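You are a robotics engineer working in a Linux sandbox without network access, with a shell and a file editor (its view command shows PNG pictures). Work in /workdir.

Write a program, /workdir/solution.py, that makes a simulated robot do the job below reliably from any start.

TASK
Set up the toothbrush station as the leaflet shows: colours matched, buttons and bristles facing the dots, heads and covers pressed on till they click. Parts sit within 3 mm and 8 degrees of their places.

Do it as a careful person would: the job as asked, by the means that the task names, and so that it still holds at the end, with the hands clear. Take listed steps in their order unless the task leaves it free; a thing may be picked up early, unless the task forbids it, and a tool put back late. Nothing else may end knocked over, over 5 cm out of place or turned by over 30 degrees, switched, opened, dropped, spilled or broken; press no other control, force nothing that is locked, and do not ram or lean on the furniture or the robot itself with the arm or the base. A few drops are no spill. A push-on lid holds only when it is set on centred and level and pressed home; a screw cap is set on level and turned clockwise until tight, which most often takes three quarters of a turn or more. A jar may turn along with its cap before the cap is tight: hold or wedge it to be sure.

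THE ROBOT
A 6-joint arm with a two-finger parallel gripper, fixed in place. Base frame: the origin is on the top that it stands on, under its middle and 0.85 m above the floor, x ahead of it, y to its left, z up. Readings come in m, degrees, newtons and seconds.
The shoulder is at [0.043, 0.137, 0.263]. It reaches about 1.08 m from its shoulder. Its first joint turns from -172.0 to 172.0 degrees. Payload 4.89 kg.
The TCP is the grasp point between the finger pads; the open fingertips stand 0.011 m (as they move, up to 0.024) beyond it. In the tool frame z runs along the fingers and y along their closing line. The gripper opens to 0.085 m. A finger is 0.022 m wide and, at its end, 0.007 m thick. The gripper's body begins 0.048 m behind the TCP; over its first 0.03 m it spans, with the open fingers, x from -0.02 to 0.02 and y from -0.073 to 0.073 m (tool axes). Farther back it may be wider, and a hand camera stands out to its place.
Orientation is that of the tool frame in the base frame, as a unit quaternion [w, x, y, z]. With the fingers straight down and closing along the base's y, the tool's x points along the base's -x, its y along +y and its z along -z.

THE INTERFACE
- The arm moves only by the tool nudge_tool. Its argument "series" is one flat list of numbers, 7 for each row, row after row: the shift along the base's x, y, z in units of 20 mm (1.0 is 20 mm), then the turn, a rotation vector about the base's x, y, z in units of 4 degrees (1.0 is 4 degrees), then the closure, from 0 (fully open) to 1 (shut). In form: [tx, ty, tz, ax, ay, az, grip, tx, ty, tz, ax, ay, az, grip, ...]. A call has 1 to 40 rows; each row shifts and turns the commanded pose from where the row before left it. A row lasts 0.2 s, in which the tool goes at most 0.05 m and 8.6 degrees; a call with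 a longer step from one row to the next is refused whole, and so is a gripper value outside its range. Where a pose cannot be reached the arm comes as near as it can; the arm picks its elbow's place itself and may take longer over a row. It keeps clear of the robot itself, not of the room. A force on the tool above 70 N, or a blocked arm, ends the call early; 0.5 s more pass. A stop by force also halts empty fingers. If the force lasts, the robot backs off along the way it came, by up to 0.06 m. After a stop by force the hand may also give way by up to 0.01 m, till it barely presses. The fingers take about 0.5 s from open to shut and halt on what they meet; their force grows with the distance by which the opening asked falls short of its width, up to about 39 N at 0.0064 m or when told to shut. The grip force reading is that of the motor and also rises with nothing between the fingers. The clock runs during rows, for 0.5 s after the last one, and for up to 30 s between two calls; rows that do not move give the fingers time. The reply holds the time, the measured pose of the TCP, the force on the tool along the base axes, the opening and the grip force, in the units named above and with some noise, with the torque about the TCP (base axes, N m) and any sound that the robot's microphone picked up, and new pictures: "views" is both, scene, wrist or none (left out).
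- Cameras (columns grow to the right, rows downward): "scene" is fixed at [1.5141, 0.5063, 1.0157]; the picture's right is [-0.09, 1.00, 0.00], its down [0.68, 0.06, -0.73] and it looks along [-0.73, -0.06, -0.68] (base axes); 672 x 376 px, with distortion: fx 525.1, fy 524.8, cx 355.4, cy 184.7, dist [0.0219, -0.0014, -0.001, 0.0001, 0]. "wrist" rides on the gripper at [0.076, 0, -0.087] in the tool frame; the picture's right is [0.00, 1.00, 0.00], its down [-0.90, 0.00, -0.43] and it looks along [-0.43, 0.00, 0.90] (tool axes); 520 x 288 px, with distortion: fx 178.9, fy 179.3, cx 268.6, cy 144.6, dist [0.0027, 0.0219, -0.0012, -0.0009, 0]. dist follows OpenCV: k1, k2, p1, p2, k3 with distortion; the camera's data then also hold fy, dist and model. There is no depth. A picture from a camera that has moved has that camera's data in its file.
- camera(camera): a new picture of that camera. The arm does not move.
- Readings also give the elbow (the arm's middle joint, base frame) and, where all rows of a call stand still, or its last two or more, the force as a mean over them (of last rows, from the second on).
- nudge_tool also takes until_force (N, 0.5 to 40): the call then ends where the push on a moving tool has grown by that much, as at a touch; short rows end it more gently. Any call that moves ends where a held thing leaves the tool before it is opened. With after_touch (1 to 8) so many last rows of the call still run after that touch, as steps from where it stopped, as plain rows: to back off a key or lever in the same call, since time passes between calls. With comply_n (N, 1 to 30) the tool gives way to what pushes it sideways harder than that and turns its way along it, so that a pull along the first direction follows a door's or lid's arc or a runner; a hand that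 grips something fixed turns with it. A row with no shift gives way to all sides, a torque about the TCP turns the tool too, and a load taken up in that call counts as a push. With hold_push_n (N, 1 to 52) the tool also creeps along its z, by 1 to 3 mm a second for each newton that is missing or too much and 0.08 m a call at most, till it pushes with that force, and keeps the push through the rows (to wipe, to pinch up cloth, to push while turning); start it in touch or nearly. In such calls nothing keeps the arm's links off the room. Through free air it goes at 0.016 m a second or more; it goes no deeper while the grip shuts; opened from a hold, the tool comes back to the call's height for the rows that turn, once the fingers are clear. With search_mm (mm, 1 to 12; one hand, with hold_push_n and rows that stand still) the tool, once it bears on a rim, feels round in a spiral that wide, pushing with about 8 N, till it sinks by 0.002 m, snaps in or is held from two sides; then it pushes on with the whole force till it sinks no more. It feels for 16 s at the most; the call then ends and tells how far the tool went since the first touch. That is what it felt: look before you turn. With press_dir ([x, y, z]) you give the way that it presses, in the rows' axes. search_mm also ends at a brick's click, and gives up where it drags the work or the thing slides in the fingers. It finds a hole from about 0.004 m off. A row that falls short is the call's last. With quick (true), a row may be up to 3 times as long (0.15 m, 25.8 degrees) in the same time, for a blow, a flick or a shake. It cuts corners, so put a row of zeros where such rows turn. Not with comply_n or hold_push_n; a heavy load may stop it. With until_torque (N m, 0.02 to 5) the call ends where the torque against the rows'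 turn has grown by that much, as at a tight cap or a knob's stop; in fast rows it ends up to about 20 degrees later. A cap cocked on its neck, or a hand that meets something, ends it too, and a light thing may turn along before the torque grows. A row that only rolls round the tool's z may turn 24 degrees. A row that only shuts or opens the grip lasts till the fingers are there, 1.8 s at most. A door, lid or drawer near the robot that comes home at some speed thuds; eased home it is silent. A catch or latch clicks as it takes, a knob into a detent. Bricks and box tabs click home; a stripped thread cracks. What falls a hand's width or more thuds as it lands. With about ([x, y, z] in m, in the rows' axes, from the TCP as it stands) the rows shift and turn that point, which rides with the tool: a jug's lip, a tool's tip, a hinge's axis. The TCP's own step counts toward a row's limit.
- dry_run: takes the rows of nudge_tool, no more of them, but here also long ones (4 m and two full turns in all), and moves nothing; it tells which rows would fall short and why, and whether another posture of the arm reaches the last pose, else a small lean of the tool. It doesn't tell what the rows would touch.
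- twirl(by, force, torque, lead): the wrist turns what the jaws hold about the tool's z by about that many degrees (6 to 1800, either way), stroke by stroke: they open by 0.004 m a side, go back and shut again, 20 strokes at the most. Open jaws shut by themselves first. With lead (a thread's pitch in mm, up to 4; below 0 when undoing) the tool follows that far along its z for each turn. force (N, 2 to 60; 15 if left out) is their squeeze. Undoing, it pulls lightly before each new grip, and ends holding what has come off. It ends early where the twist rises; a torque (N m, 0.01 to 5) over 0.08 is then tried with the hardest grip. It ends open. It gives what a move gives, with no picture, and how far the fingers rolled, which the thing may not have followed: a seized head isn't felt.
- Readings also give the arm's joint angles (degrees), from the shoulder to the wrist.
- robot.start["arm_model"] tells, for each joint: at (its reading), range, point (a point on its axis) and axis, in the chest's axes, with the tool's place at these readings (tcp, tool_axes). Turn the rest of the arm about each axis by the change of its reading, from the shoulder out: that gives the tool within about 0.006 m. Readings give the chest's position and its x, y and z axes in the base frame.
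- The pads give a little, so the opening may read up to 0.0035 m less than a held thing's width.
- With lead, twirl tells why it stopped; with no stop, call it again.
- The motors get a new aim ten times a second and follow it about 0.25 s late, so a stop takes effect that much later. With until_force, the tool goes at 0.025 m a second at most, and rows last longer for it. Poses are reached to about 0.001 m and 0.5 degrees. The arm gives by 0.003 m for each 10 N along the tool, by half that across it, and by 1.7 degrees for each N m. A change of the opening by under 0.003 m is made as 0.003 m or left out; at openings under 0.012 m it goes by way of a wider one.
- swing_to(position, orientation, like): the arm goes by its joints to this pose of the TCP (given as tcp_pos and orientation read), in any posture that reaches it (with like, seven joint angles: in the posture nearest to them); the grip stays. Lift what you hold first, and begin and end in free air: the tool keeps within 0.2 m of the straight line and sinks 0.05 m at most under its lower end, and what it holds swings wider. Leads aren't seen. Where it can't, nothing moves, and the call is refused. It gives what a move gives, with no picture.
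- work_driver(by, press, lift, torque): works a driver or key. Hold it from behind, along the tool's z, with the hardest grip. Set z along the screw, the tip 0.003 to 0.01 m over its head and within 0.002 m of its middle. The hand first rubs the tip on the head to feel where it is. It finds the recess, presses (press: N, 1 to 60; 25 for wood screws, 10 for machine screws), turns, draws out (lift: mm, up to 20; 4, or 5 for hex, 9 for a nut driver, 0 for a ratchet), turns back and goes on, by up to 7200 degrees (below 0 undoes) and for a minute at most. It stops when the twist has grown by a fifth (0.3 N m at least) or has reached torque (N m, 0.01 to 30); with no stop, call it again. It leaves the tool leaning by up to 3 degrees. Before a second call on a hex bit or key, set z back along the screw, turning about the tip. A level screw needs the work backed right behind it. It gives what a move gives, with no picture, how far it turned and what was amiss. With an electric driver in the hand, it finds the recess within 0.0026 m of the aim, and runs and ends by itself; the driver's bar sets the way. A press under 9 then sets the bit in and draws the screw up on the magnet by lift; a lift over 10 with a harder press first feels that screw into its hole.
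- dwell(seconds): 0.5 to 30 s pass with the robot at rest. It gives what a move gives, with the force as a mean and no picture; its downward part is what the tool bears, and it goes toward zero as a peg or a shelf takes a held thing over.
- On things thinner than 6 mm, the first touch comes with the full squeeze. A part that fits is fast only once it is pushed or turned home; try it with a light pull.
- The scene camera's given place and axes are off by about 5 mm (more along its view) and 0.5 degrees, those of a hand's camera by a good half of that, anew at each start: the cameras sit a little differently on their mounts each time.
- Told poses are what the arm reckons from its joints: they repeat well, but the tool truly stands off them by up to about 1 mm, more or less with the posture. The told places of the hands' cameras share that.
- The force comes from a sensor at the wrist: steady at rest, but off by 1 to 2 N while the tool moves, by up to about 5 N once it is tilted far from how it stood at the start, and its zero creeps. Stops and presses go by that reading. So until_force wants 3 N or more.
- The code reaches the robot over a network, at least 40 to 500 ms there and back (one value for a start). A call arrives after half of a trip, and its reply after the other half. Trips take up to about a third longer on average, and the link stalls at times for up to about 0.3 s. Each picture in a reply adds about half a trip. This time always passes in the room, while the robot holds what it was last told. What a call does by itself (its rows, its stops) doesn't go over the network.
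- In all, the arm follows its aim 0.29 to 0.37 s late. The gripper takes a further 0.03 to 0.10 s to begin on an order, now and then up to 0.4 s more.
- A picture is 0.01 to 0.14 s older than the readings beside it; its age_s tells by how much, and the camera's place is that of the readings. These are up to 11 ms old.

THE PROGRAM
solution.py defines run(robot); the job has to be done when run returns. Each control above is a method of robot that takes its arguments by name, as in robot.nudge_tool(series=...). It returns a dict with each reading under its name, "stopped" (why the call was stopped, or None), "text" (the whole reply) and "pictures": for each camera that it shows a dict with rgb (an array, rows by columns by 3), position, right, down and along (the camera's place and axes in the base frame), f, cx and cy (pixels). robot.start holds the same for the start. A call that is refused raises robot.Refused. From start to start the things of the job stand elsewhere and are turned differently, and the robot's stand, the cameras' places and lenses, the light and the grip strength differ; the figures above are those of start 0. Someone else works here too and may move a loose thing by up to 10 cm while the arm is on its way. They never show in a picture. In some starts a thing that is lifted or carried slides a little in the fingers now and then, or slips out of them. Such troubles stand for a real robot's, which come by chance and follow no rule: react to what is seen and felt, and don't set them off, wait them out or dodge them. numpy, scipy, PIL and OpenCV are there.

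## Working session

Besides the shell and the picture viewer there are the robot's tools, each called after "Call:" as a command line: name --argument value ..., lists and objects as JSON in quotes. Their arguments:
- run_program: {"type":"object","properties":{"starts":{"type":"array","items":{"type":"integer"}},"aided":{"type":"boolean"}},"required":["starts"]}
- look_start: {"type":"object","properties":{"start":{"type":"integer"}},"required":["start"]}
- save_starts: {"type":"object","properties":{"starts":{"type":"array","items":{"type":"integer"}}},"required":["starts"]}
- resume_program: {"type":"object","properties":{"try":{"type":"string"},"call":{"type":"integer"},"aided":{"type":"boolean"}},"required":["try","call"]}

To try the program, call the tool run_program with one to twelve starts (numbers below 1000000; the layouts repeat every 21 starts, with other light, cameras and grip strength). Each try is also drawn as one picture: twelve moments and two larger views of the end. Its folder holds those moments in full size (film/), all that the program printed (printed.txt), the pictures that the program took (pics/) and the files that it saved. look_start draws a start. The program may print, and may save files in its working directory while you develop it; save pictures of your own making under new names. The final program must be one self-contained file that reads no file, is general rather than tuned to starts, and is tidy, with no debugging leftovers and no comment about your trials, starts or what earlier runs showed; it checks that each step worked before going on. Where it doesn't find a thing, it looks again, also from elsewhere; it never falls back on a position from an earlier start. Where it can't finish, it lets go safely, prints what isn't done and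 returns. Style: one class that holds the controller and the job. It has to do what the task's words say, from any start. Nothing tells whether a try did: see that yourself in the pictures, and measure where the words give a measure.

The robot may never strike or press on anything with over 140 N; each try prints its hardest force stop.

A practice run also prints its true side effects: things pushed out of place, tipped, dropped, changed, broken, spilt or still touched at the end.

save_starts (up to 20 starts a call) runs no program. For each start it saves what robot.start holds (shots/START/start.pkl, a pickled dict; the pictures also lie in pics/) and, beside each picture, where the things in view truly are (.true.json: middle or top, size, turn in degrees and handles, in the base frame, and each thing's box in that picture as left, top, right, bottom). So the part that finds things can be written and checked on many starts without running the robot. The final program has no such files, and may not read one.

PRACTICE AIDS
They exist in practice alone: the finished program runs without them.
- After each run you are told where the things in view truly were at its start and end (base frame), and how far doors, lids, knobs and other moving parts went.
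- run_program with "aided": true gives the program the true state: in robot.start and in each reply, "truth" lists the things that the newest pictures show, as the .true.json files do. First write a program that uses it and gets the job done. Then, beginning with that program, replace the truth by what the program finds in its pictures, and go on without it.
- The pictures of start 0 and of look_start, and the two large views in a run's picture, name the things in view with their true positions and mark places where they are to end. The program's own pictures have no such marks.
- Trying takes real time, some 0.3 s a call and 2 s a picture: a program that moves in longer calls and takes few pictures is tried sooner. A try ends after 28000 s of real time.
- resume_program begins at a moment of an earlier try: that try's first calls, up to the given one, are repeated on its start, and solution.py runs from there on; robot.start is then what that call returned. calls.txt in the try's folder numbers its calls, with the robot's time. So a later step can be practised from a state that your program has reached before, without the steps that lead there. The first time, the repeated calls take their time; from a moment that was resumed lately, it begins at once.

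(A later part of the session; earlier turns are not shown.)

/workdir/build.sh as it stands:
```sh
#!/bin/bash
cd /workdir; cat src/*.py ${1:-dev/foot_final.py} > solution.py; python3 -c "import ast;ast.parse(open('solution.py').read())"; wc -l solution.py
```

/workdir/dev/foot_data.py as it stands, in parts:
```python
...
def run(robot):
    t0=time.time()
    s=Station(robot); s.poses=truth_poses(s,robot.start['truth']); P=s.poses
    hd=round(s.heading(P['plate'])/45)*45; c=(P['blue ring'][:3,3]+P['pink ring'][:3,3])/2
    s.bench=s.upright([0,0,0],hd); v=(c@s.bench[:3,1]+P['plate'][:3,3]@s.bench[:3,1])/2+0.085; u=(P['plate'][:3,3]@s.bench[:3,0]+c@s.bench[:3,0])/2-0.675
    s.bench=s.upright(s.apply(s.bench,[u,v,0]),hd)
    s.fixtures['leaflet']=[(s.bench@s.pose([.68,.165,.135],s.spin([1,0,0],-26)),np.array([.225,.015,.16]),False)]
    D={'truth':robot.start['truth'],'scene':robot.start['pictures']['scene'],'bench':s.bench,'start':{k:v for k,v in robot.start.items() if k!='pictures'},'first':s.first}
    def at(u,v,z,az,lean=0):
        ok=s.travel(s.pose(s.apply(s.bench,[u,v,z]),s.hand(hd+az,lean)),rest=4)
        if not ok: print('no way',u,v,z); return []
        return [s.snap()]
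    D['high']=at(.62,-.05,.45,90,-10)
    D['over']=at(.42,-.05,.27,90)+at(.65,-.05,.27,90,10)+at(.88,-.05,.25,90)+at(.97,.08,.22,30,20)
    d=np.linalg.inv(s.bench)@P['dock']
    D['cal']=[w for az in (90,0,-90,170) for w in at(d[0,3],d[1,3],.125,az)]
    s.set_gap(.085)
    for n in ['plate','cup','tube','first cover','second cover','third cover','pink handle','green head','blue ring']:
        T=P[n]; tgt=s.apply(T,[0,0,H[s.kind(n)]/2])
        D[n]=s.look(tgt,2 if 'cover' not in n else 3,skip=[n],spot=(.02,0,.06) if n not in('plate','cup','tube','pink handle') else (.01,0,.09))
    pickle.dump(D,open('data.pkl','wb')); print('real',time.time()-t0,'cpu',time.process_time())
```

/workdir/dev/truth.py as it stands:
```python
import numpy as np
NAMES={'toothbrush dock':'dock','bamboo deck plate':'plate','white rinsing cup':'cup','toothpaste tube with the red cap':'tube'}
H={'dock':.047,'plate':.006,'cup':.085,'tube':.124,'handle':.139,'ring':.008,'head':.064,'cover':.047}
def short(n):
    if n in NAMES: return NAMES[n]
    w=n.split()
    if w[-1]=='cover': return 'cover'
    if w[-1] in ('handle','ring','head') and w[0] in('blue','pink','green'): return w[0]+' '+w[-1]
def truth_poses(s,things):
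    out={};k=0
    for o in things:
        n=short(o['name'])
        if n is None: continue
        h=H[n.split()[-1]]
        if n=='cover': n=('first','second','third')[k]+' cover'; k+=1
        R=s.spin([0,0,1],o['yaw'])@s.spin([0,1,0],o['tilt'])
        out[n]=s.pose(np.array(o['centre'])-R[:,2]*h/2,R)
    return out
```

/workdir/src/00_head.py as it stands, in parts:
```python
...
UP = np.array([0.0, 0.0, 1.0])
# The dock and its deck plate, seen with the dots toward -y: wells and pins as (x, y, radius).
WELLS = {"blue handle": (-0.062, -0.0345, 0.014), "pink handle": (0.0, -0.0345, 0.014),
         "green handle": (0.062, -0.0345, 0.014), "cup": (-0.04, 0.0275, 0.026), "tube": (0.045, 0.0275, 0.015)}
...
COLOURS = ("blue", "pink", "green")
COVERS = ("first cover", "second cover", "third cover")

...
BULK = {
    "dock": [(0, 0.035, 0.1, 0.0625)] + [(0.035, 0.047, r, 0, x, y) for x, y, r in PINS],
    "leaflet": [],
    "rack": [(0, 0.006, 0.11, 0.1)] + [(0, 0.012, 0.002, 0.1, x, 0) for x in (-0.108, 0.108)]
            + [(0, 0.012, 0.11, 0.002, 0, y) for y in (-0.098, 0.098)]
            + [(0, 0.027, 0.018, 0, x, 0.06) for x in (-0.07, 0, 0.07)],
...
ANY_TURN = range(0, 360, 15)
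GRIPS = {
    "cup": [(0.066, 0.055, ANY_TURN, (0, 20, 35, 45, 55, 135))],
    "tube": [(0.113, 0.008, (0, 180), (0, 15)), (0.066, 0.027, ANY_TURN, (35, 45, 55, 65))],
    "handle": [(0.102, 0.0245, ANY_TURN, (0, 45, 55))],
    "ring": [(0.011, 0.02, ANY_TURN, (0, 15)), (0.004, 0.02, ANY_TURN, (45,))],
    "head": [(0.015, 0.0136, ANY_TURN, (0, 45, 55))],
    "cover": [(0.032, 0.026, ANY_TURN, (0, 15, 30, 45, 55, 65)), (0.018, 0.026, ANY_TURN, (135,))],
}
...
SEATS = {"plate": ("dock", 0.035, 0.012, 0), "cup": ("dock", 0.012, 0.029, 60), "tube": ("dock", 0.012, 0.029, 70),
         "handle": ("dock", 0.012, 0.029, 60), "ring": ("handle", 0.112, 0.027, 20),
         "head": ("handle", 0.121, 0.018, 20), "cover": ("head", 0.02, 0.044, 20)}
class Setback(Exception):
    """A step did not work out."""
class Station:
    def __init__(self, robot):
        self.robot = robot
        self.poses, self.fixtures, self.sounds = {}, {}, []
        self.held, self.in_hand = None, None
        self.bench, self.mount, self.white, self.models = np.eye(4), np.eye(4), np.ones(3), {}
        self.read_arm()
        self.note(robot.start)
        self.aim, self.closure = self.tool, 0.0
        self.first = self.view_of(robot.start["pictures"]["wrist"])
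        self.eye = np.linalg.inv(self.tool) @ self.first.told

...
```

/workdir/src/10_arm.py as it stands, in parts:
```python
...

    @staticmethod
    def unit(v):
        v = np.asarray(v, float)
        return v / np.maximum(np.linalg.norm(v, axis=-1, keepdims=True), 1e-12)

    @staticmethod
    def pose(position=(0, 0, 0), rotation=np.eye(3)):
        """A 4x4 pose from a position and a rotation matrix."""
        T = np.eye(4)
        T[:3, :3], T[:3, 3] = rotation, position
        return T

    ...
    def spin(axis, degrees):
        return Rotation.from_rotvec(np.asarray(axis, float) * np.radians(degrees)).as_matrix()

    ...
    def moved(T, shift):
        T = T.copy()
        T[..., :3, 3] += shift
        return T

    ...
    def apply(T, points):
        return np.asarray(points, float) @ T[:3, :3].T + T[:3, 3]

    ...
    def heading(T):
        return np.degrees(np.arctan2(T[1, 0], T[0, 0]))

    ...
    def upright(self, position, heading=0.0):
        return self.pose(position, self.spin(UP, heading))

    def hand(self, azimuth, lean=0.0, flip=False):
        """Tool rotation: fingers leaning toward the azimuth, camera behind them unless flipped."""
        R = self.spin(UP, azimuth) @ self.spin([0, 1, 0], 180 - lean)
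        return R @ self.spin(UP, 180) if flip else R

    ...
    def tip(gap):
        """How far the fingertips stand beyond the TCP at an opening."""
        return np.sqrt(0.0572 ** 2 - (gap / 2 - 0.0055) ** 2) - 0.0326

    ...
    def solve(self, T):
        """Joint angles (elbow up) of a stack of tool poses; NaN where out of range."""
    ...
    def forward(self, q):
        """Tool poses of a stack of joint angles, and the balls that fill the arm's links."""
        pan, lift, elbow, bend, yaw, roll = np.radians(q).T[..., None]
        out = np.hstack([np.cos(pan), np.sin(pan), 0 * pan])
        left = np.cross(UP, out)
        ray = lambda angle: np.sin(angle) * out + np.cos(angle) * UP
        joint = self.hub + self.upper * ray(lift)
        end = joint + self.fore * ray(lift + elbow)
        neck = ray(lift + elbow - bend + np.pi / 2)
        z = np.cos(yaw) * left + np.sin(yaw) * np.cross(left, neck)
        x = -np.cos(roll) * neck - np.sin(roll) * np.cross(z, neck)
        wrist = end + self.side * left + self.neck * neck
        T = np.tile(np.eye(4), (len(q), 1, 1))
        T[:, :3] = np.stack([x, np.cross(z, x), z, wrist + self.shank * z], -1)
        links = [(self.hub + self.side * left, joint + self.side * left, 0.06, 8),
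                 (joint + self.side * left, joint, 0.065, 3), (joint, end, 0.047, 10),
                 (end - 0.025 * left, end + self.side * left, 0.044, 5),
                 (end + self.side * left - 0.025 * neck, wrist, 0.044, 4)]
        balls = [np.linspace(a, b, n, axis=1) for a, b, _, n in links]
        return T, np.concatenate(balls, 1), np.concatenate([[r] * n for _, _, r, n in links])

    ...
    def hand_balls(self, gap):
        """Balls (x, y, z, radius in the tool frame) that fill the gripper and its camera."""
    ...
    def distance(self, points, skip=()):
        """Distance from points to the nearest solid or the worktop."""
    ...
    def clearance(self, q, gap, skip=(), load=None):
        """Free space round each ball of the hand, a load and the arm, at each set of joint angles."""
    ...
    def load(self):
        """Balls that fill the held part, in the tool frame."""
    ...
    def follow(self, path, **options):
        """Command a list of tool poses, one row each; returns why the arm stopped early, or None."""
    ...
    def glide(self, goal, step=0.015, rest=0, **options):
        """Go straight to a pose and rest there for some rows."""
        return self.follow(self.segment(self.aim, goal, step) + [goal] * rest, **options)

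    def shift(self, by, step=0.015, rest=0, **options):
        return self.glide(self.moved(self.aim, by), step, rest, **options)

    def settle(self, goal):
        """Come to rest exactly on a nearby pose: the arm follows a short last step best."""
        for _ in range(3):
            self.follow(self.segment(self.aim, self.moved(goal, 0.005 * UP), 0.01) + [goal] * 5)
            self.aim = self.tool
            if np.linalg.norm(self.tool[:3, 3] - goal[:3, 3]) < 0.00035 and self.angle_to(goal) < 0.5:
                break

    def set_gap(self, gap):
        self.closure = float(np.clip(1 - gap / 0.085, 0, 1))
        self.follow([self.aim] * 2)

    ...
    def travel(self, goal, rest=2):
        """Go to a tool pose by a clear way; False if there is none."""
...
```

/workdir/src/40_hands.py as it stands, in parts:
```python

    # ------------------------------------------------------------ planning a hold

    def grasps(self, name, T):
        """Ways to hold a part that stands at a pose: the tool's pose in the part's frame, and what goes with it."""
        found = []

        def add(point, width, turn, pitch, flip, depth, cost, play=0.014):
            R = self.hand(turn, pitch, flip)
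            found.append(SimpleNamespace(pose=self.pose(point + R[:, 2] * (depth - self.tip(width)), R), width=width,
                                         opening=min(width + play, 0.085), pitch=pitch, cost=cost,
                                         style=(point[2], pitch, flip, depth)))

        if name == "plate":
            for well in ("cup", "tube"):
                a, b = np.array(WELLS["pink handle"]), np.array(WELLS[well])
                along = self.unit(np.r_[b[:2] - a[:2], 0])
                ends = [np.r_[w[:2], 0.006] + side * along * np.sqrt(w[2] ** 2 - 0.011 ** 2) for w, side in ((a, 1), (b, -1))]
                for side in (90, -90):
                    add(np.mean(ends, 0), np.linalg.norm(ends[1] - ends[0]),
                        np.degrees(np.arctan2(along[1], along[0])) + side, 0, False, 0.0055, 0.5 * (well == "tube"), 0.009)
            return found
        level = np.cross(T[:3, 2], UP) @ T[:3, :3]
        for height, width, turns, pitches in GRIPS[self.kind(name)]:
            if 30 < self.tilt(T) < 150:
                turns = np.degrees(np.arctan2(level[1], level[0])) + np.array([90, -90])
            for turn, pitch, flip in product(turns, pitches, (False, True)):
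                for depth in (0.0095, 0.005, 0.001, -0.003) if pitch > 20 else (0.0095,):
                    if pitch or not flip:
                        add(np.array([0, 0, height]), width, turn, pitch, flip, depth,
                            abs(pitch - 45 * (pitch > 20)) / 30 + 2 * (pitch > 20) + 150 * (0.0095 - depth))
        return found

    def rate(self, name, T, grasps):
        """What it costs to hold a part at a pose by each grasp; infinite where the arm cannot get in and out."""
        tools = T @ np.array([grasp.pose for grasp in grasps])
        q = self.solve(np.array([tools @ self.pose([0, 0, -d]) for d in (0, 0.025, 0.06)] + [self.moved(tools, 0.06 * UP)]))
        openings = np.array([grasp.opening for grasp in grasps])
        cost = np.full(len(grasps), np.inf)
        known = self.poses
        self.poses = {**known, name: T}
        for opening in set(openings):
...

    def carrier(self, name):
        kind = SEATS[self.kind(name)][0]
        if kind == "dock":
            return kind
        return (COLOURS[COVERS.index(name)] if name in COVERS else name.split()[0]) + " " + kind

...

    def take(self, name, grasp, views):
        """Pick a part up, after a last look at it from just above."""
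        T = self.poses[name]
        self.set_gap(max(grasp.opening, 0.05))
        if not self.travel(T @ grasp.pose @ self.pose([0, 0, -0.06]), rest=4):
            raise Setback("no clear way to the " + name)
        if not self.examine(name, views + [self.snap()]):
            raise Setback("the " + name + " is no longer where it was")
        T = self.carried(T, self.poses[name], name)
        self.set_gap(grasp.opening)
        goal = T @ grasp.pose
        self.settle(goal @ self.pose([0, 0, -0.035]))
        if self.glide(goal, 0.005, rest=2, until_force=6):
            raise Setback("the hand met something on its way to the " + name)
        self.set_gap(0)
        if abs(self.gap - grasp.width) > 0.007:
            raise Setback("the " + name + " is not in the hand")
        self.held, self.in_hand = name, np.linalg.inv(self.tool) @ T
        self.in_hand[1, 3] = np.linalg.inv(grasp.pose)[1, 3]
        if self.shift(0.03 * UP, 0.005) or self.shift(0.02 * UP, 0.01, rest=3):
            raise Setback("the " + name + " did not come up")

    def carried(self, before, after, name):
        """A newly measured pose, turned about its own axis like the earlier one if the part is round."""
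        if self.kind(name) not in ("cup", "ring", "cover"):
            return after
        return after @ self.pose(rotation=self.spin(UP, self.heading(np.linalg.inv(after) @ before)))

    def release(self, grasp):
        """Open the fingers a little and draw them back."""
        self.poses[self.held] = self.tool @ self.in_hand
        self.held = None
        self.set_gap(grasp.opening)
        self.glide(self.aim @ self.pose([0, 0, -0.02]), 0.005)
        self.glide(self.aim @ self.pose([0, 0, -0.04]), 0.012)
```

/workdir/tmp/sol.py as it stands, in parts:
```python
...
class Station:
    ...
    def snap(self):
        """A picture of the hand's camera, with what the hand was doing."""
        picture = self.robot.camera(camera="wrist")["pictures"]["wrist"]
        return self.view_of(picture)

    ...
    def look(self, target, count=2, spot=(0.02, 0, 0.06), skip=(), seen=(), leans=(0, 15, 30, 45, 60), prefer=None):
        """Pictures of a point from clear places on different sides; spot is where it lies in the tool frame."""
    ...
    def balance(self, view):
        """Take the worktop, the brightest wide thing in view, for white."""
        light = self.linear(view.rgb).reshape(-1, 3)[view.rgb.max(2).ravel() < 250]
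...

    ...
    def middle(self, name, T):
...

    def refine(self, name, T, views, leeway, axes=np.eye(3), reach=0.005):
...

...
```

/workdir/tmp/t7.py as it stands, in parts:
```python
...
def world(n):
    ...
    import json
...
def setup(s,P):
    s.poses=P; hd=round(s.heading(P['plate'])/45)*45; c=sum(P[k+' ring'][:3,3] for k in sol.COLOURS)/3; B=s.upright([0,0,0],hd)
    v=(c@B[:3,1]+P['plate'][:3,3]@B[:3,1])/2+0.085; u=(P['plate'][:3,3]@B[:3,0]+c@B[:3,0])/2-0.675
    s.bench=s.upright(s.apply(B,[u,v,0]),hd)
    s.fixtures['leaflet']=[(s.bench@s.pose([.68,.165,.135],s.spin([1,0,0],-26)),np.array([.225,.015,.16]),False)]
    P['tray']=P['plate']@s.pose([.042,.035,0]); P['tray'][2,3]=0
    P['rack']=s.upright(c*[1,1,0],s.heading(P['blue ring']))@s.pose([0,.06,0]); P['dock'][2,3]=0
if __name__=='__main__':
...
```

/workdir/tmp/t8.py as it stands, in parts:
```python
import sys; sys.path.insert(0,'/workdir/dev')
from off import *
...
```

View /workdir/tmp/a.png

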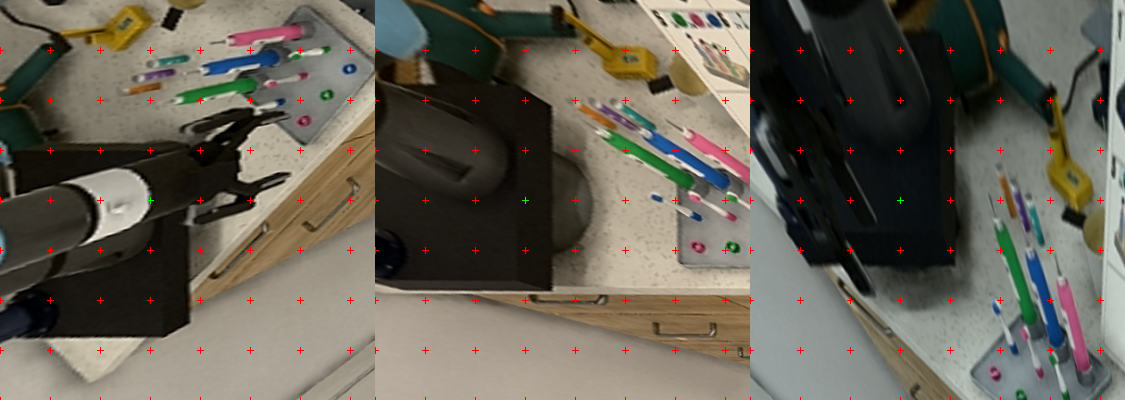

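```bash
cd /workdir; python3 - <<'E'
p='src/40_hands.py'; t=open(p).read()
old=t[:t.index('    def carrier')]
new='''
    # ------------------------------------------------------------ planning a hold

    def grasps(self, name):
        """Ways to hold a part as it stands or lies: the tool's pose in the part's frame, and what goes with it."""
        T, kind, found = self.poses[name], self.kind(name), []

        def add(point, width, R, depth, cost, style, play=0.014):
            found.append(SimpleNamespace(pose=self.pose(point + R[:, 2] * (depth - self.tip(width)), R), width=width,
                                         opening=min(width + play, 0.085), cost=cost + 150 * (0.0095 - depth),
                                         pitch=180 - self.tilt(R), style=(point[2], depth, *style)))

        if kind == "plate":
            for well, side in product(("cup", "tube"), (90, -90)):
                a, b = np.array(WELLS["pink handle"]), np.array(WELLS[well])
                along = self.unit(np.r_[b[:2] - a[:2], 0])
                a, b = (np.r_[w[:2], 0.006] + way * along * np.sqrt(w[2] ** 2 - 0.011 ** 2) for w, way in ((a, 1), (b, -1)))
                add((a + b) / 2, np.linalg.norm(b - a), self.hand(self.bearing(along) + side), 0.0055,
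                    0.5 * (well == "tube"), (well, side), 0.009)
            return found
        lying, depths = 30 < self.tilt(T) < 150, (0.0095, 0.005, 0.001, -0.003)
        for height, width, turns, pitches in GRIPS[kind]:
            if lying:
                turns = self.bearing(T[2, :3]) + np.array([0, 180, 15, -15, 165, 195])
            if self.tilt(T) > 30:
                pitches = (45, 55, 65, 90, 115, 125, 135, 145)
            for turn, pitch, flip in product(turns, pitches, (False, True)):
                R = self.hand(turn, pitch, flip)
                cost = pitch / 30 if pitch <= 20 else 2 + abs(pitch - 45) / 30
                for depth in depths if pitch > 20 else depths[:1] * (pitch > 0 or not flip):
                    add(np.array([0, 0, height]), width, R, depth, cost + 8 * abs(T[2, :3] @ R[:, 1]), (pitch, flip))
        if lying and kind == "cover":
            for side, lean, flip, depth in product((90, -90), (20, 35, 50), (False, True), depths):
                R = T[:3, :3].T @ self.hand(self.bearing(T[:3, 2]) + side, lean, flip)
                add(np.array([0, 0, 0.0235]), 0.047, R, depth, 6, (side, lean, flip))
        return found

    def rate(self, tools, grasps, skip):
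        """What it costs to work at tool poses; infinite where the arm cannot get in and out."""
        q = self.solve(np.array([tools @ self.pose([0, 0, -d]) for d in (0, 0.025, 0.06)] + [self.moved(tools, 0.06 * UP)]))
        openings = np.array([grasp.opening for grasp in grasps])
        cost = np.full(len(grasps), np.inf)
        for opening in set(openings):
            these = (openings == opening) & ~np.isnan(q).any((0, 2)) & (np.ptp(q[..., 5], axis=0) < 60)
            if these.any():
                room = self.clearance(q[:, these].reshape(-1, 6), opening, skip).reshape(len(q), these.sum(), -1).min(0)
                tight = np.sqrt(np.exp(-np.maximum(room, 0) / 0.005).sum(1))
                cost[these] = np.where(room.min(1) > 0.0008, 2 * tight + np.abs(q[0, these, 5]) / 200
                                       + np.clip(35 - q[0, these, 2], 0, None) / 20, np.inf)
        return cost

    def plan(self, name, ends, free_turn=True):
        """Grasps with the part's end pose, best first. ends(grasp) lists the poses in which a grasp may leave it."""
        T, skip = self.poses[name], ("plate", "dock") if name == "plate" else ()
        grasps = [grasp for grasp in self.grasps(name) if len(ends(grasp))]
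        if not grasps:
            return []
        costs = self.rate(T @ np.array([g.pose for g in grasps]), grasps, skip) + [g.cost for g in grasps]
        options, styles = [], set()
        for k in np.argsort(costs)[:np.isfinite(costs).sum()]:
            if not (free_turn and grasps[k].style in styles):
                styles.add(grasps[k].style)
                options += [(costs[k] + np.linalg.norm((end - T)[:3, :3]) / 5, grasps[k], end) for end in ends(grasps[k])]
        if not options:
            return []
        costs, grasps, ends = zip(*options)
        costs = np.array(costs) + self.rate(np.array([end @ g.pose for g, end in zip(grasps, ends)]), grasps, (name, *skip))
        return [(grasps[k], ends[k]) for k in np.argsort(costs)[:np.isfinite(costs).sum()]]

    def turned(self, T):
        """A pose with every turn about its own axis."""
        return T @ np.array([self.upright([0, 0, 0], turn) for turn in ANY_TURN])

    def plan_fitting(self, name, any_turn):
        kind, seat = self.kind(name), self.seat(name)
        seats = self.turned(seat) if any_turn else [seat]
        return self.plan(name, lambda grasp: seats if grasp.pitch < SEATS[kind][3] + 1 else [], any_turn)

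    def plan_standing(self, name, spot):
        stands = self.turned(self.pose(spot))
        return self.plan(name, lambda grasp: stands if grasp.pitch < 70 else [])

    def plan_laying(self, name, spot):
        """Lay a part down with its top toward the arm, from where it is easily stood up."""
        T, kind = self.poses[name], self.kind(name)

        def ends(grasp):
            closing = T[:3, :3] @ grasp.pose[:3, 1]
            R = T[:3, :3] if self.tilt(T) < 150 else self.spin(closing, 90) @ T[:3, :3]
            if (R @ grasp.pose[:3, 2])[2] > 0:
                R = self.spin(closing, 180) @ R
            turns = self.bearing(-spot) - self.bearing(R[:, 2]) + np.arange(-30, 106, 15)
            return [self.pose(spot + BULK[kind][-1][2] * UP, self.spin(UP, turn) @ R)
                    @ self.pose([0, 0, -BULK[kind][-1][1] / 2]) for turn in turns]

        return self.plan(name, ends)

    def free_spots(self, name):
        """Places on the worktop or a tray, in easy reach, with most room round them."""
        u, v = np.meshgrid(np.arange(0.42, 0.95, 0.01), np.arange(-0.09, 0.061, 0.01))
        spots = self.apply(self.bench, np.c_[u.ravel(), v.ravel(), 0 * u.ravel()])
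        spots[:, 2] = self.floor(spots)
        height = np.array([0.03, 0.06, 0.1])
        room = (self.distance(spots + height[:, None, None] * UP, (name,)) / np.sqrt(height[:, None] / 0.1)).min(0)
        ring = 0.028 * self.turned(np.eye(4))[:, None, :3, 0] + np.linspace(0.3, 1, 4)[:, None, None, None] * 0
        flat = (self.distance(spots + 0.004 * UP + ring[0] * np.linspace(0.3, 1, 4)[:, None, None, None], (name,)) > 0.003).all((0, 1))
        room = np.where(flat, room - 0.05 * np.abs(np.hypot(*spots[:, :2].T) - 0.8), -1)
        chosen = []
        while len(chosen) < 4 and room.max() > 0:
            chosen.append(spots[room.argmax()])
            room[np.linalg.norm(spots - chosen[-1], axis=1) < 0.05] = -1
        return chosen

    def floor(self, points):
        """Height of the worktop or the tray under points."""
        height = np.zeros(np.shape(points)[:-1])
        for name in {"rack", "tray"} & set(self.poses):
            _, top, *half = BULK[name][0]
            height[(np.abs(self.apply(np.linalg.inv(self.poses[name]), points)[..., :2]) < half).all(-1)] = top
        return height

'''
new=new.replace('''        ring = 0.028 * self.turned(np.eye(4))[:, None, :3, 0] + np.linspace(0.3, 1, 4)[:, None, None, None] * 0
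        flat = (self.distance(spots + 0.004 * UP + ring[0] * np.linspace(0.3, 1, 4)[:, None, None, None], (name,)) > 0.003).all((0, 1))
''','''        around = np.concatenate([r * self.turned(np.eye(4))[::2, :3, 0] for r in (0.008, 0.015, 0.022, 0.029)])
        flat = (self.distance(spots + 0.004 * UP + around[:, None], (name,)) > 0.003).all(0)
''')
t=t.replace(old,new); open(p,'w').write(t)
p='src/10_arm.py'; t=open(p).read()
t=t.replace('''    @staticmethod
    def tilt(T):''','''    @staticmethod
    def bearing(v):
        return np.degrees(np.arctan2(v[1], v[0]))

    @staticmethod
    def tilt(T):'''); open(p,'w').write(t)
p='src/00_head.py'; t=open(p).read()
t=t.replace('(0, 20, 35, 45, 55, 135)','(0, 20, 35, 45, 55)').replace(', (0.018, 0.026, ANY_TURN, (135,))]',']'); open(p,'w').write(t)
E
cat > tmp/t9.py <<'E'
import sys; sys.path.insert(0,'/workdir/tmp')
from t7 import *
for n in range(int(sys.argv[1]),21,2):
    s,P=world(n); t=time.time()
    for name in ('plate','cup','tube'):
        if name!='plate' and not s.plan_fitting(name,name=='cup'): print(n,name,'no direct')
        P[name]=s.seat(name)
    out=[]
    for name in sol.COVERS:
        G=P[name]; c=s.middle(name,G)
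        if s.tilt(G)>10:
            spot=s.free_spots(name)[0]; r=''
            for a in range(0,360,30):
                P[name]=s.pose(c,s.spin([0,0,1],a+s.heading(s.bench))@s.spin([0,1,0],90))@s.pose([0,0,-.0235])
                r+='S' if s.plan_standing(name,spot) else 'l' if s.plan_laying(name,spot) else '-'
            P[name]=G; out.append(f"{np.round(s.apply(np.linalg.inv(s.bench),c)[:2],2)} {r}")
    print(n,*out,np.round(s.apply(np.linalg.inv(s.bench),s.free_spots('cup'))[:,:2],2).tolist() if n<3 else '',round(time.time()-t),flush=True)
E
python3 tmp/t9.py 0 > tmp/o0 & sleep 1; python3 tmp/t9.py 1 > tmp/o1; wait; sort -n tmp/o0 tmp/o1
```

```text
0 [[0.81, 0.05], [0.92, -0.02], [0.92, -0.08], [0.55, -0.09]] 1
1 [[0.78, 0.05], [0.78, -0.03], [0.89, -0.03], [0.9, -0.08]] 1
2 [0.86 0.04] llllllSSSSSl [1.02 0.04] llllllS-lll- [[0.8, 0.05], [0.75, 0.05], [0.7, 0.05], [0.91, -0.0]] 8
3 [0.84 0.03] SSllllSSSSSS [0.95 0.04] lllllSSSSSSl [1.01 0.1 ] -lllll-SSSll  9
4 [0.92 0.03] lll-lll--Sll  4
5 [1.01 0.03] llllllllllll [0.93 0.05] llllllllllll  10
6 [1.12 0.09] -l-l---S---- [0.96 0.1 ] ll-llllllSll  6
7 [1.01 0.03] lllllSSlSSll  4
8 [1.04 0.1 ] lllll-SSSl--  3
9  0
10 [0.94 0.04] lllllSSSSSSl [1.   0.04] lllll-SSllll  7
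11 [1.02 0.03] llllSSSSSSll [0.88 0.04] llSllSlSSSSl [0.94 0.04] llllllSSlSSl  10
12 [1.1 0.1] ------SS----  2
13 [0.87 0.04] llSllSlSSSSl [1.03 0.02] llllSSSSSSll [0.93 0.04] lllllSSSSSSl  12
14 [0.99 0.21] --------S---  3
15 [0.9  0.02] llllllllSSSl  6
16  1
17 [1.01 0.03] llll-SSSSSll  3
18 [0.98 0.05] llllllllSSll  4
19  0
20  1
```

```bash
cd /workdir; sed -i 's/pitches = (45, 55, 65, 90, 115, 125, 135, 145)/pitches = (28, 36, 45, 55, 65, 90, 115, 125, 135, 144, 152)/; s/(20, 35, 50), (False, True), depths/(20, 35, 45, 55, 62), (False, True), depths/' src/40_hands.py
cat > tmp/t9.py <<'E'
import sys; sys.path.insert(0,'/workdir/tmp')
from t7 import *
CP=pickle.load(open('/workdir/tmp/cp.pkl','rb'))
for n in (6,8,12,14,3):
    s,P=world(n); t=time.time()
    for name in ('plate','cup','tube'): P[name]=s.seat(name)
    for name in sol.COVERS:
        G=P[name]; c=s.middle(name,G)
        if s.tilt(G)>10 and np.hypot(*c[:2])>1:
            spot=s.free_spots(name)[0]; r=''; r2=''
            for a in range(0,360,20):
                P[name]=s.pose(c,s.spin([0,0,1],a+s.heading(s.bench))@s.spin([0,1,0],90))@s.pose([0,0,-.0235])
                r+='S' if s.plan_standing(name,spot) else 'l' if s.plan_laying(name,spot) else '-'
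                g=s.grasps(name); T=P[name]@np.array([x.pose for x in g]); r2+='k' if (~np.isnan(s.solve(T)).any(1)).any() else '-'
            T=min((CP[n,k] for k in sol.COVERS),key=lambda T:np.linalg.norm(s.middle(name,T)-c)); P[name]=T
            o=s.plan_standing(name,spot); o2=s.plan_laying(name,spot)
            print(n,np.round(s.apply(np.linalg.inv(s.bench),c)[:2],2),r,r2,'actual',round(s.bearing(T[:3,2])-s.heading(s.bench)),len(o),len(o2),[x[0][0].style for x in (o,o2) if x])
E
python3 tmp/t9.py
```

```text
6 [1.12 0.09] -----l----SS------ kkk-kkkkkkkk-kkk-k actual 179 0 0 []
8 [1.04 0.1 ] llllllll-SSSSS---- kkkkkkkkkkkkkkkkkk actual -178 1 0 [(np.float64(0.032), -0.003, 65, True)]
12 [1.1 0.1] ---------SSS------ kkk-kkk-kkkk-kkk-k actual -176 9 9 [(np.float64(0.032), -0.003, 55, True), (np.float64(0.032), -0.003, 55, True)]
14 [0.99 0.21] --l-l-------SSS--- kkkkkkkkkkkkkkkkkk actual -42 0 0 []
```

```bash
cd /workdir; cat > tmp/t9.py <<'E'
import sys; sys.path.insert(0,'/workdir/tmp')
from t7 import *
CP=pickle.load(open('/workdir/tmp/cp.pkl','rb'))
def why(s,name,top=6,skip=()):
    g=s.grasps(name); tools=s.poses[name]@np.array([x.pose for x in g])
    W=np.array([tools @ s.pose([0, 0, -d]) for d in (0, 0.025, 0.06)] + [s.moved(tools, 0.06 * sol.UP)]); q=s.solve(W); rows=[]
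    for k in np.flatnonzero(~np.isnan(q[0]).any(1)):
        room=s.clearance(q[:,k],g[k].opening,skip); i,j=np.unravel_index(room.argmin(),room.shape); who='ik'
        if room.min()>-1:
            who='floor'
            for o in list(s.poses)+list(s.fixtures):
                if s.clearance(q[i:i+1,k],g[k].opening,(o,*skip))[0,j]>room.min()+1e-5: who=o
        rows.append((round(room.min()*1000,1) if who!='ik' else round(room[0].min()*1000-.01,2),g[k].style[1:],int(i),int(j),who,np.round(q[0,k]).tolist()))
    rows.sort(key=lambda r:-r[0]); print(len(rows),len(s.hand_balls(.04)))
    for r in rows[:top]: print('  ',r)
if __name__=='__main__':
  for n in (6,8,14):
    s,P=world(n); t=time.time()
    for name in ('plate','cup','tube'): P[name]=s.seat(name)
    for name in sol.COVERS:
        G=P[name]; c=s.middle(name,G)
        if s.tilt(G)>10 and np.hypot(*c[:2])>1:
            P[name]=min((CP[n,k] for k in sol.COVERS),key=lambda T:np.linalg.norm(s.middle(name,T)-c)); why(s,name)
E
python3 tmp/t9.py
```

```text
64 59
   (np.float64(-0.8), (-0.003, 55, True), 0, 33, 'tray', [-2.0, 86.0, 21.0, 142.0, 89.0, -1.0])
   (np.float64(-2.9), (0.005, 55, True), 0, 33, 'tray', [-2.0, 89.0, 17.0, 140.0, 89.0, -1.0])
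   (np.float64(-3.0), (0.001, 55, True), 0, 33, 'tray', [-2.0, 87.0, 19.0, 141.0, 89.0, -1.0])
   (np.float64(-3.3), (-0.003, 55, True), 0, 33, 'tray', [-6.0, 85.0, 25.0, 145.0, 75.0, 5.0])
   (np.float64(-4.2), (0.001, 55, True), 0, 33, 'tray', [-6.0, 86.0, 23.0, 144.0, 75.0, 5.0])
   (np.float64(-5.2), (0.0095, 55, True), 0, 33, 'tray', [-2.0, 90.0, 14.0, 139.0, 89.0, -1.0])
80 59
   (np.float64(1.4), (-0.003, 65, True), 0, 33, 'tray', [-3.0, 72.0, 44.0, 142.0, 88.0, -5.0])
   (np.float64(-2.2), (-0.003, 55, True), 0, 56, 'leaflet', [-3.0, 71.0, 54.0, 160.0, 87.0, -4.0])
   (np.float64(-2.2), (0.001, 65, True), 0, 33, 'tray', [-3.0, 73.0, 44.0, 142.0, 88.0, -5.0])
   (np.float64(-3.8), (0.001, 55, True), 0, 33, 'tray', [-3.0, 72.0, 53.0, 160.0, 87.0, -4.0])
   (np.float64(-4.8), (-0.003, 65, True), 0, 33, 'tray', [-7.0, 72.0, 45.0, 141.0, 73.0, -2.0])
   (np.float64(-5.0), (0.005, 65, True), 0, 33, 'tray', [-3.0, 74.0, 43.0, 141.0, 88.0, -5.0])
122 59
   (np.float64(-1.3), (0.001, 90, True), 2, 58, 'leaflet', [1.0, 80.0, 23.0, 113.0, 79.0, -136.0])
   (np.float64(-2.0), (-0.003, 90, True), 2, 58, 'leaflet', [1.0, 79.0, 24.0, 113.0, 79.0, -136.0])
   (np.float64(-2.8), (0.005, 90, 20, True), 0, 85, 'leaflet', [1.0, 76.0, 34.0, 124.0, 75.0, 134.0])
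   (np.float64(-3.3), (0.005, 90, True), 0, 85, 'leaflet', [1.0, 80.0, 22.0, 113.0, 79.0, -136.0])
   (np.float64(-4.3), (0.001, 90, 20, True), 2, 47, 'leaflet', [1.0, 75.0, 35.0, 124.0, 75.0, 134.0])
   (np.float64(-5.6), (0.0095, 90, 20, True), 0, 85, 'leaflet', [1.0, 77.0, 33.0, 124.0, 75.0, 135.0])
```

```bash
cd /workdir; python3 - <<'E'
p='src/40_hands.py'; t=open(p).read()
old=t[t.index('    def rate'):t.index('    def plan(self')]
new='''    def rate(self, tools, grasps, skip):
        """What it costs to work at tool poses, leaving upward or back along the fingers; infinite if it can't be."""
        steps = (0.025, 0.06)
        q = self.solve(np.array([tools] + [self.moved(tools, d * UP) for d in steps]
                                + [tools @ self.pose([0, 0, -d]) for d in steps]))
        openings = np.array([grasp.opening for grasp in grasps])
        cost = np.full((2, len(grasps)), np.inf)
        for opening in set(openings):
            these = (openings == opening) & (np.ptp(q[:3, :, 5], axis=0) < 60)
            if these.any():
                room = self.clearance(q[:, these].reshape(-1, 6), opening, skip).reshape(len(q), these.sum(), -1)
                room = np.array([room[:3].min(0), room[[0, 3, 4]].min(0)])
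                least = room.min(2)
                tight = np.sqrt(np.exp(-np.maximum(room, 0) / 0.005).sum(2)) + 2500 * np.clip(0.001 - least, 0, None)
                cost[:, these] = np.where(least > -0.0025, 2 * tight + np.abs(q[0, these, 5]) / 200
                                          + np.clip(35 - q[0, these, 2], 0, None) / 20, np.inf)
        return cost

    def way_out(self, tool, grasp, skip):
        """The direction in which the open hand best leaves a part, and comes to it."""
        upward, backward = self.rate(tool[None], [grasp], skip)[:, 0]
        return UP if upward < backward else -tool[:3, 2]

'''
t=t.replace(old,new)
t=t.replace("grasps, skip) + [g.cost for g in grasps]","grasps, skip).min(0) + [g.cost for g in grasps]")
t=t.replace("        costs = np.array(costs) + self.rate(np.array([end @ g.pose for g, end in zip(grasps, ends)]), grasps, (name, *skip))","        tools = np.array([end @ g.pose for g, end in zip(grasps, ends)])\n        costs = costs + self.rate(tools, grasps, (name, *skip)).min(0)")
t=t.replace('T, skip = self.poses[name], ("plate", "dock") if name == "plate" else ()','T, skip = self.poses[name], self.pierced(name)')
t=t.replace('''    def turned(self, T):''','''    @staticmethod
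    def pierced(name):
        """The things into whose holes the fingers go to hold a part."""
        return ("plate", "dock") if name == "plate" else ()

    def turned(self, T):''')
old=t[t.index('    def take'):]
new='''    def take(self, name, grasp, views):
        """Pick a part up, after a last look at it from just above."""
        T = self.poses[name]
        out = self.way_out(T @ grasp.pose, grasp, self.pierced(name))
        self.set_gap(grasp.opening)
        if not self.travel(self.moved(T @ grasp.pose, 0.06 * out), rest=4):
            raise Setback("no clear way to the " + name)
        if not self.examine(name, views + [self.snap()]):
            raise Setback("the " + name + " is no longer where it was")
        T = self.carried(T, self.poses[name], name)
        goal = T @ grasp.pose
        self.settle(self.moved(goal, 0.035 * out), out)
        if self.glide(goal, 0.005, rest=2, until_force=6):
            raise Setback("the hand met something on its way to the " + name)
        self.set_gap(0)
        if abs(self.gap - grasp.width) > 0.007:
            raise Setback("the " + name + " is not in the hand")
        self.held, self.grasp, self.in_hand = name, grasp, np.linalg.inv(self.tool) @ T
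        self.in_hand[1, 3] = np.linalg.inv(grasp.pose)[1, 3]
        if self.shift(0.03 * UP, 0.005) or self.shift(0.025 * UP, 0.01, rest=4):
            raise Setback("the " + name + " did not come up")

    def carried(self, before, after, name):
        """A newly measured pose, turned about its own axis like the earlier one if the part is round."""
        if self.kind(name) not in ROUND:
            return after
        return after @ self.pose(rotation=self.spin(UP, self.heading(np.linalg.inv(after) @ before)))

    def tool_for(self, T):
        """The tool pose that brings the held part to a pose."""
        return T @ np.linalg.inv(self.in_hand)

    def rise_over(self, T):
        """How far the held part stands above a pose."""
        return (self.tool @ self.in_hand)[2, 3] - T[2, 3]

    def release(self):
        """Open the fingers a little and draw them back."""
        name, self.held = self.held, None
        self.poses[name] = self.tool @ self.in_hand
        self.set_gap(self.grasp.opening)
        out = self.way_out(self.tool, self.grasp, self.pierced(name))
        self.shift(0.02 * out, 0.005)
        self.shift(0.04 * out, 0.012)
'''
t=t.replace(old,new); open(p,'w').write(t)
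p='src/10_arm.py'; t=open(p).read()
t=t.replace('def settle(self, goal):','def settle(self, goal, out=UP):').replace('self.moved(goal, 0.005 * UP), 0.01)','self.moved(goal, 0.005 * out), 0.01)'); open(p,'w').write(t)
p='src/00_head.py'; t=open(p).read()
t=t.replace('COVERS = (','ROUND = ("cup", "ring", "cover")\nCOVERS = (').replace('self.held, self.in_hand = None, None','self.held = self.grasp = self.in_hand = None'); open(p,'w').write(t)
E
cat > src/50_see.py <<'E'

    # ------------------------------------------------------------------ measuring

    def examine(self, name, views):
        """Measure a part near where it is believed to be; False if the pictures don't show it there."""
        T, share = self.refine(name, self.poses[name], views, (0.005, 0.005, 0.001, 0.3, 0.3, 8))
        if share < 0.45:
            return False
        self.poses[name] = T
        return True

    def calibrate(self):
        """Find how the hand's camera really sits, from pictures of the dock and the plate."""
        views, turn = [], self.heading(self.bench)
        stations = [("dock", 0.11, azimuth) for azimuth in (90, 0, -90, 180)] + [("dock", 0.22, 90), ("plate", 0.1, 0)]
        for name, height, azimuth in stations:
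            for change in (0, 25, -25, 50, -50):
                tool = self.pose(self.poses[name][:3, 3] + height * UP, self.hand(turn + azimuth + change))
                if self.travel(tool, rest=4):
                    views.append(self.snap())
                    break
        flat = (0.02, 0.02, 0.0002, 0.1, 0.1, 10)
        for reach in (0.009, 0.003):
            fits = self.fit({name: (self.poses[name], np.eye(3), flat) for name in ("dock", "plate")}, views, reach, True)
            self.poses.update({name: T for name, (T, _) in fits.items()})
        return min(share for _, share in fits.values()) > 0.6
E
cat > dev/devtools.py <<'E'
import numpy as np,pickle,time,sys
from truth import *
np.set_printoptions(precision=1,suppress=True,linewidth=200)
def setup(s,P):
    s.poses=P; hd=round(s.heading(P['plate'])/45)*45; c=sum(P[k+' ring'][:3,3] for k in ('blue','pink','green'))/3; B=s.upright([0,0,0],hd)
    v=(c@B[:3,1]+P['plate'][:3,3]@B[:3,1])/2+0.085; u=(P['plate'][:3,3]@B[:3,0]+c@B[:3,0])/2-0.675
    s.bench=s.upright(s.apply(B,[u,v,0]),hd)
    s.fixtures['leaflet']=[(s.bench@s.pose([.68,.165,.135],s.spin([1,0,0],-26)),np.array([.225,.015,.16]),False)]
    s.fixtures['clutter']=[(s.bench@s.pose([.3,.25,.08]),np.array([.17,.16,.08]),False)]
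    P['tray']=P['plate']@s.pose([.042,.035,0]); P['tray'][2,3]=0
    P['rack']=s.upright(c*[1,1,0],s.heading(P['blue ring']))@s.pose([0,.06,0]); P['dock'][2,3]=0
def d6(s,A,B):
    """A relative to B, mm and degrees, in B's axes"""
    from scipy.spatial.transform import Rotation
    D=np.linalg.inv(B)@A; return np.r_[D[:3,3]*1000,Rotation.from_matrix(D[:3,:3]).as_rotvec(degrees=True)]
E
cat > dev/foot_p1.py <<'E'

import sys; sys.path.insert(0,'/workdir/dev')
from devtools import *
def run(robot):
    s=Station(robot); setup(s,truth_poses(s,robot.start['truth'])); P=s.poses
    s.travel(s.pose(s.apply(s.bench,[.62,-.05,.45]),s.hand(s.heading(s.bench)+90,-10))); s.balance(s.snap())
    print('cal',s.calibrate(),s.mount[:3,3]*1000)
    for name in ['plate','cup','tube','blue handle','pink handle','blue ring','pink ring','blue head','pink head','first cover','second cover']:
        k=s.kind(name); t0=s.reading['time_s']
        car=s.carrier(name)
        if car!='dock':
            vs=s.look(s.apply(P[car],[0,0,BULK[s.kind(car)][-1][1]-.02]),2,skip=[car],leans=(0,15,30)); T=P[car]; ok=s.examine(car,vs); print(' carrier',ok,d6(s,P[car],T))
        s.set_gap(.085)
        vs=s.look(s.middle(name,P[name]),2,skip=[name],spot=(.02,0,.06) if k in('ring','head','cover') else (.01,0,.09)); s.examine(name,vs)
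        o=s.plan_fitting(name,k in ROUND)
        if not o: print(name,'no plan'); continue
        g,end=o[0]; s.take(name,g,vs); v=s.snap()
        T,sh=s.refine(name,s.tool@s.in_hand,[v],(.002,.0003,.001,1,2,3),s.tool[:3,:3])
        print(name,g.style,'gap',s.gap,g.width,'inhand',d6(s,np.linalg.inv(s.tool)@T@np.linalg.inv(s.in_hand),np.eye(4)),round(sh,2))
        lead=SEATS[k][2]
        assert s.travel(s.moved(s.tool_for(end),UP*(lead+.02)),rest=4)
        v2=s.snap(); pickle.dump((v,v2,dict(P),s.in_hand,s.mount,s.white),open(name+'.pkl','wb'))
        ref='plate' if car=='dock' and name!='plate' else car
        T,sh=s.refine(ref,P[ref],[v2],(.003,.003,.0003,.1,.1,2)); print('  ref',ref,d6(s,T,P[ref]),round(sh,2))
        s.settle(s.moved(s.tool_for(end),UP*(lead+.004)))
        st=s.glide(s.moved(s.tool_for(end),-UP*.012),.004,until_force=5); print('  touch',st,round(s.rise_over(end)*1000,1),np.array(s.reading['ft_force']),s.sounds); s.sounds=[]
        if k in('head','cover') or s.rise_over(end)>lead*.6:
            st=s.follow([s.aim]*10,hold_push_n=30 if k in('head','cover') else 12,press_dir=[0,0,-1],**({'search_mm':4} if s.rise_over(end)>lead*.6 else {})); print('  push',round(s.rise_over(end)*1000,1),s.reading['text'].split('joint angles')[0].replace('\n',' | '),s.sounds); s.sounds=[]
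        s.release()
        tr=truth_poses(s,robot.camera(camera='scene')['truth'])
        if name in tr and car in tr: print('  true',d6(s,tr[name],tr[car]),'t',round(s.reading['time_s']-t0))
        if name=='plate': s.examine('plate',[s.snap()])
E
./build.sh dev/foot_p1.py
```

```text
946 solution.py
```

Call:
run_program --starts '[0,1]' --aided true

```text
start 0: the program crashed; ended at 219 s after 82 calls; force stops 0; side effects: ts paste is still touched; picture: runs/010_start0/film.png
truly, at the start (base frame, m): toothbrush dock middle [0.495, 0.452, 0.024], turned 54.0 degrees; bamboo deck plate middle [0.721, 0.605, 0.021], turned 45.0 degrees; blue toothbrush handle middle [0.255, 0.282, 0.076], turned 49.0 degrees; blue name ring middle [0.391, 0.256, 0.01], turned 49.0 degrees; pink toothbrush handle middle [0.301, 0.335, 0.076], turned 49.0 degrees; pink name ring middle [0.299, 0.15, 0.01], turned 49.0 degrees; green toothbrush handle middle [0.209, 0.229, 0.076], turned 49.0 degrees; green name ring middle [0.345, 0.203, 0.01], turned 49.0 degrees; white rinsing cup middle [0.766, 0.768, 0.049], turned 45.0 degrees; toothpaste tube with the red cap middle [0.839, 0.699, 0.068], turned 45.0 degrees; blue brush head middle [0.254, 0.189, 0.038], turned 49.0 degrees; clear head cover middle [0.592, 0.631, 0.03], turned 45.0 degrees; pink brush head middle [0.3, 0.242, 0.038], turned 49.0 degrees; clear head cover middle [0.627, 0.667, 0.03], turned 45.0 degrees; green brush head middle [0.346, 0.295, 0.038], turned 49.0 degrees; clear head cover middle [0.663, 0.702, 0.03], turned 45.0 degrees
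truly, at the end (base frame, m): toothbrush dock middle [0.495, 0.452, 0.024], turned 54.0 degrees; bamboo deck plate middle [0.491, 0.454, 0.044], turned 57.0 degrees; blue name ring middle [0.391, 0.256, 0.01], turned 49.0 degrees; pink toothbrush handle middle [0.301, 0.335, 0.076], turned 49.0 degrees; pink name ring middle [0.299, 0.15, 0.01], turned 49.0 degrees; green name ring middle [0.345, 0.203, 0.01], turned 49.0 degrees; white rinsing cup middle [0.447, 0.435, 0.057], turned 63.0 degrees; toothpaste tube with the red cap middle [0.84, 0.699, 0.068], turned 45.0 degrees; blue brush head middle [0.254, 0.189, 0.038], turned 49.0 degrees; pink brush head middle [0.3, 0.242, 0.038], turned 49.0 degrees; grey cup tray middle [0.727, 0.659, 0.011], turned 45.0 degrees; skin care unit top drawer middle [0.722, 0.785, -0.143], slid to 0.0 (shut 0.0, open 0.39); mouth guard middle [0.643, 0.885, 0.006], turned 45.0 degrees; gold ring middle [0.704, 0.937, 0.003], turned 45.0 degrees; silver bangle middle [0.753, 0.986, 0.004], turned 45.0 degrees; toilet paper wad middle [0.821, 1.004, 0.017], turned -5.0 degrees
truly, parts that move: skin care unit top drawer slides from 0 (shut) to 390 (open) mm: 0 at the start, 0 to 0 on the way, 0 at the end
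cal True [0.  2.1 1.9]
plate (np.float64(0.006), 0.0055, 'cup', -90) gap 0.0347 0.041564774966162996 inhand [ 2.6 -0.7  1.1 -0.9 -0.9 -3.7] 0.81
  ref dock [-0.  0.  0.  0.  0.  0.] 0.0
  touch stopped in row 3: the force on the tool changed by as much as was asked; the commanded pose now lies on the row's line, as far along as the tool got 13.6 [-0.3  0.2  1.1] []
  push 7.2 time_s: 112.2 | tcp_pos: [0.4898, 0.4359, 0.0638] | orientation: [0.034, -0.68, 0.732, 0.008] | ft_force: [0.3, 0.0, 0.9] | mean force: [-0.35, -0.34, 7.34] | ft_torque: [0.04, 0.02, 0.01] | finger_gap: 0.0344 | finger_force: 37.8 |  []
  true [-1.5  5.2 40.5 -0.1  4.   3. ] t 76
cup (np.float64(0.066), 0.0095, 45, False) gap 0.0563 0.055 inhand [ 0.4 -0.2  0.2 -0.1 -1.3 -0.5] 0.53
  ref plate [-0.9 -0.2  0.1 -0.  -0.   0.1] 0.98
  touch stopped in row 2: the force on the tool changed by as much as was asked; the commanded pose now lies on the row's line, as far along as the tool got 33.7 [0.6 2.7 1.9] []
  push 3.3 time_s: 180.3 | tcp_pos: [0.4455, 0.4295, 0.0891] | orientation: [0.316, -0.52, 0.763, 0.22] | ft_force: [0.6, 3.0, 2.2] | mean force: [0.53, 3.07, 6.08] | ft_torque: [-0.51, 0.09, -0.01] | finger_gap: 0.056 | finger_force: 37.5 |  []
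  true [-42.   28.8  14.    0.    0.    9. ] t 68
Traceback (most recent call last):
  File "solution.py", line 931, in run
    g,end=o[0]; s.take(name,g,vs); v=s.snap()
                ~~~~~~^^^^^^^^^^^
  File "solution.py", line 861, in take
    raise Setback("the " + name + " is not in the hand")
<run_path>.Setback: the tube is not in the hand

start 1: the program crashed; ended at 176 s after 79 calls; force stops 0; side effects: ts paste broken; ts paste is still touched; picture: runs/010_start1/film.png
truly, at the start (base frame, m): toothbrush dock middle [0.68, -0.054, 0.024], turned 97.0 degrees; bamboo deck plate middle [0.926, -0.075, 0.021], turned 2.0 degrees; blue toothbrush handle middle [0.421, 0.03, 0.076], turned 0.0 degrees; blue name ring middle [0.492, -0.09, 0.01], turned 0.0 degrees; pink toothbrush handle middle [0.491, 0.03, 0.076], turned 0.0 degrees; pink name ring middle [0.352, -0.091, 0.01], turned 0.0 degrees; green toothbrush handle middle [0.351, 0.029, 0.076], turned 0.0 degrees; green name ring middle [0.422, -0.09, 0.01], turned 0.0 degrees; white rinsing cup middle [1.004, 0.038, 0.049], turned -174.0 degrees; toothpaste tube with the red cap middle [1.087, -0.029, 0.068], turned -127.0 degrees; blue brush head middle [0.352, -0.031, 0.038], turned 0.0 degrees; clear head cover middle [0.848, 0.032, 0.03], turned 2.0 degrees; pink brush head middle [0.422, -0.03, 0.038], turned 0.0 degrees; clear head cover middle [0.898, 0.034, 0.03], turned 2.0 degrees; green brush head middle [0.492, -0.03, 0.038], turned 0.0 degrees; clear head cover middle [0.948, 0.036, 0.03], turned 2.0 degrees
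truly, at the end (base frame, m): toothbrush dock middle [0.68, -0.054, 0.024], turned 97.0 degrees; bamboo deck plate middle [0.677, -0.054, 0.044], turned 99.0 degrees; blue toothbrush handle middle [0.421, 0.03, 0.076], turned 0.0 degrees; blue name ring middle [0.492, -0.09, 0.01], turned 0.0 degrees; pink toothbrush handle middle [0.491, 0.03, 0.076], turned 0.0 degrees; pink name ring middle [0.352, -0.091, 0.01], turned 0.0 degrees; green toothbrush handle middle [0.351, 0.029, 0.076], turned 0.0 degrees; green name ring middle [0.422, -0.09, 0.01], turned 0.0 degrees; white rinsing cup middle [0.658, -0.097, 0.057], turned 172.0 degrees; toothpaste tube with the red cap middle [1.088, -0.03, 0.069], turned -137.0 degrees; blue brush head middle [0.352, -0.031, 0.038], turned 0.0 degrees; pink brush head middle [0.422, -0.03, 0.038], turned 0.0 degrees; green brush head middle [0.492, -0.03, 0.038], turned 0.0 degrees; grey cup tray middle [0.967, -0.039, 0.011], turned 2.0 degrees; mouth guard middle [1.08, 0.171, 0.006], turned 0.0 degrees; gold ring middle [1.16, 0.165, 0.003], turned 0.0 degrees
cal True [ 0.3  3.1 -2.2]
plate (np.float64(0.006), 0.0055, 'cup', 90) gap 0.0348 0.041564774966162996 inhand [-1.   0.8 -0.3  0.7 -0.4 -3.3] 0.71
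  ref dock [ 0.  0. -0. -0. -0. -0.] 0.0
  touch stopped in row 3: the force on the tool changed by as much as was asked; the commanded pose now lies on the row's line, as far along as the tool got 12.9 [0.  0.3 0.8] []
  push 7.4 time_s: 89.3 | tcp_pos: [0.6863, -0.0688, 0.0634] | orientation: [-0.03, 0.426, 0.903, 0.043] | ft_force: [-0.7, -0.1, 2.4] | mean force: [-0.64, -0.41, 7.22] | ft_torque: [-0.31, -0.03, -0.04] | finger_gap: 0.0344 | finger_force: 44.5 |  []
  true [-0.5  6.1 40.5 -0.1  4.   4. ] t 58
cup (np.float64(0.066), 0.0095, 20, False) gap 0.0544 0.055 inhand [-0.4 -0.2 -0.4 -0.1 -0.2  0.2] 0.52
  ref plate [-0.   0.3 -0.1  0.   0.1  0.3] 0.88
  touch stopped in row 10: the force on the tool changed by as much as was asked; the commanded pose now lies on the row's line, as far along as the tool got 2.9 [ 0.   0.2 -0.2] []
  true [-40.   27.1  14.    0.    0.   75. ] t 51
Traceback (most recent call last):
  File "solution.py", line 931, in run
    g,end=o[0]; s.take(name,g,vs); v=s.snap()
                ~~~~~~^^^^^^^^^^^
  File "solution.py", line 861, in take
    raise Setback("the " + name + " is not in the hand")
<run_path>.Setback: the tube is not in the hand
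```

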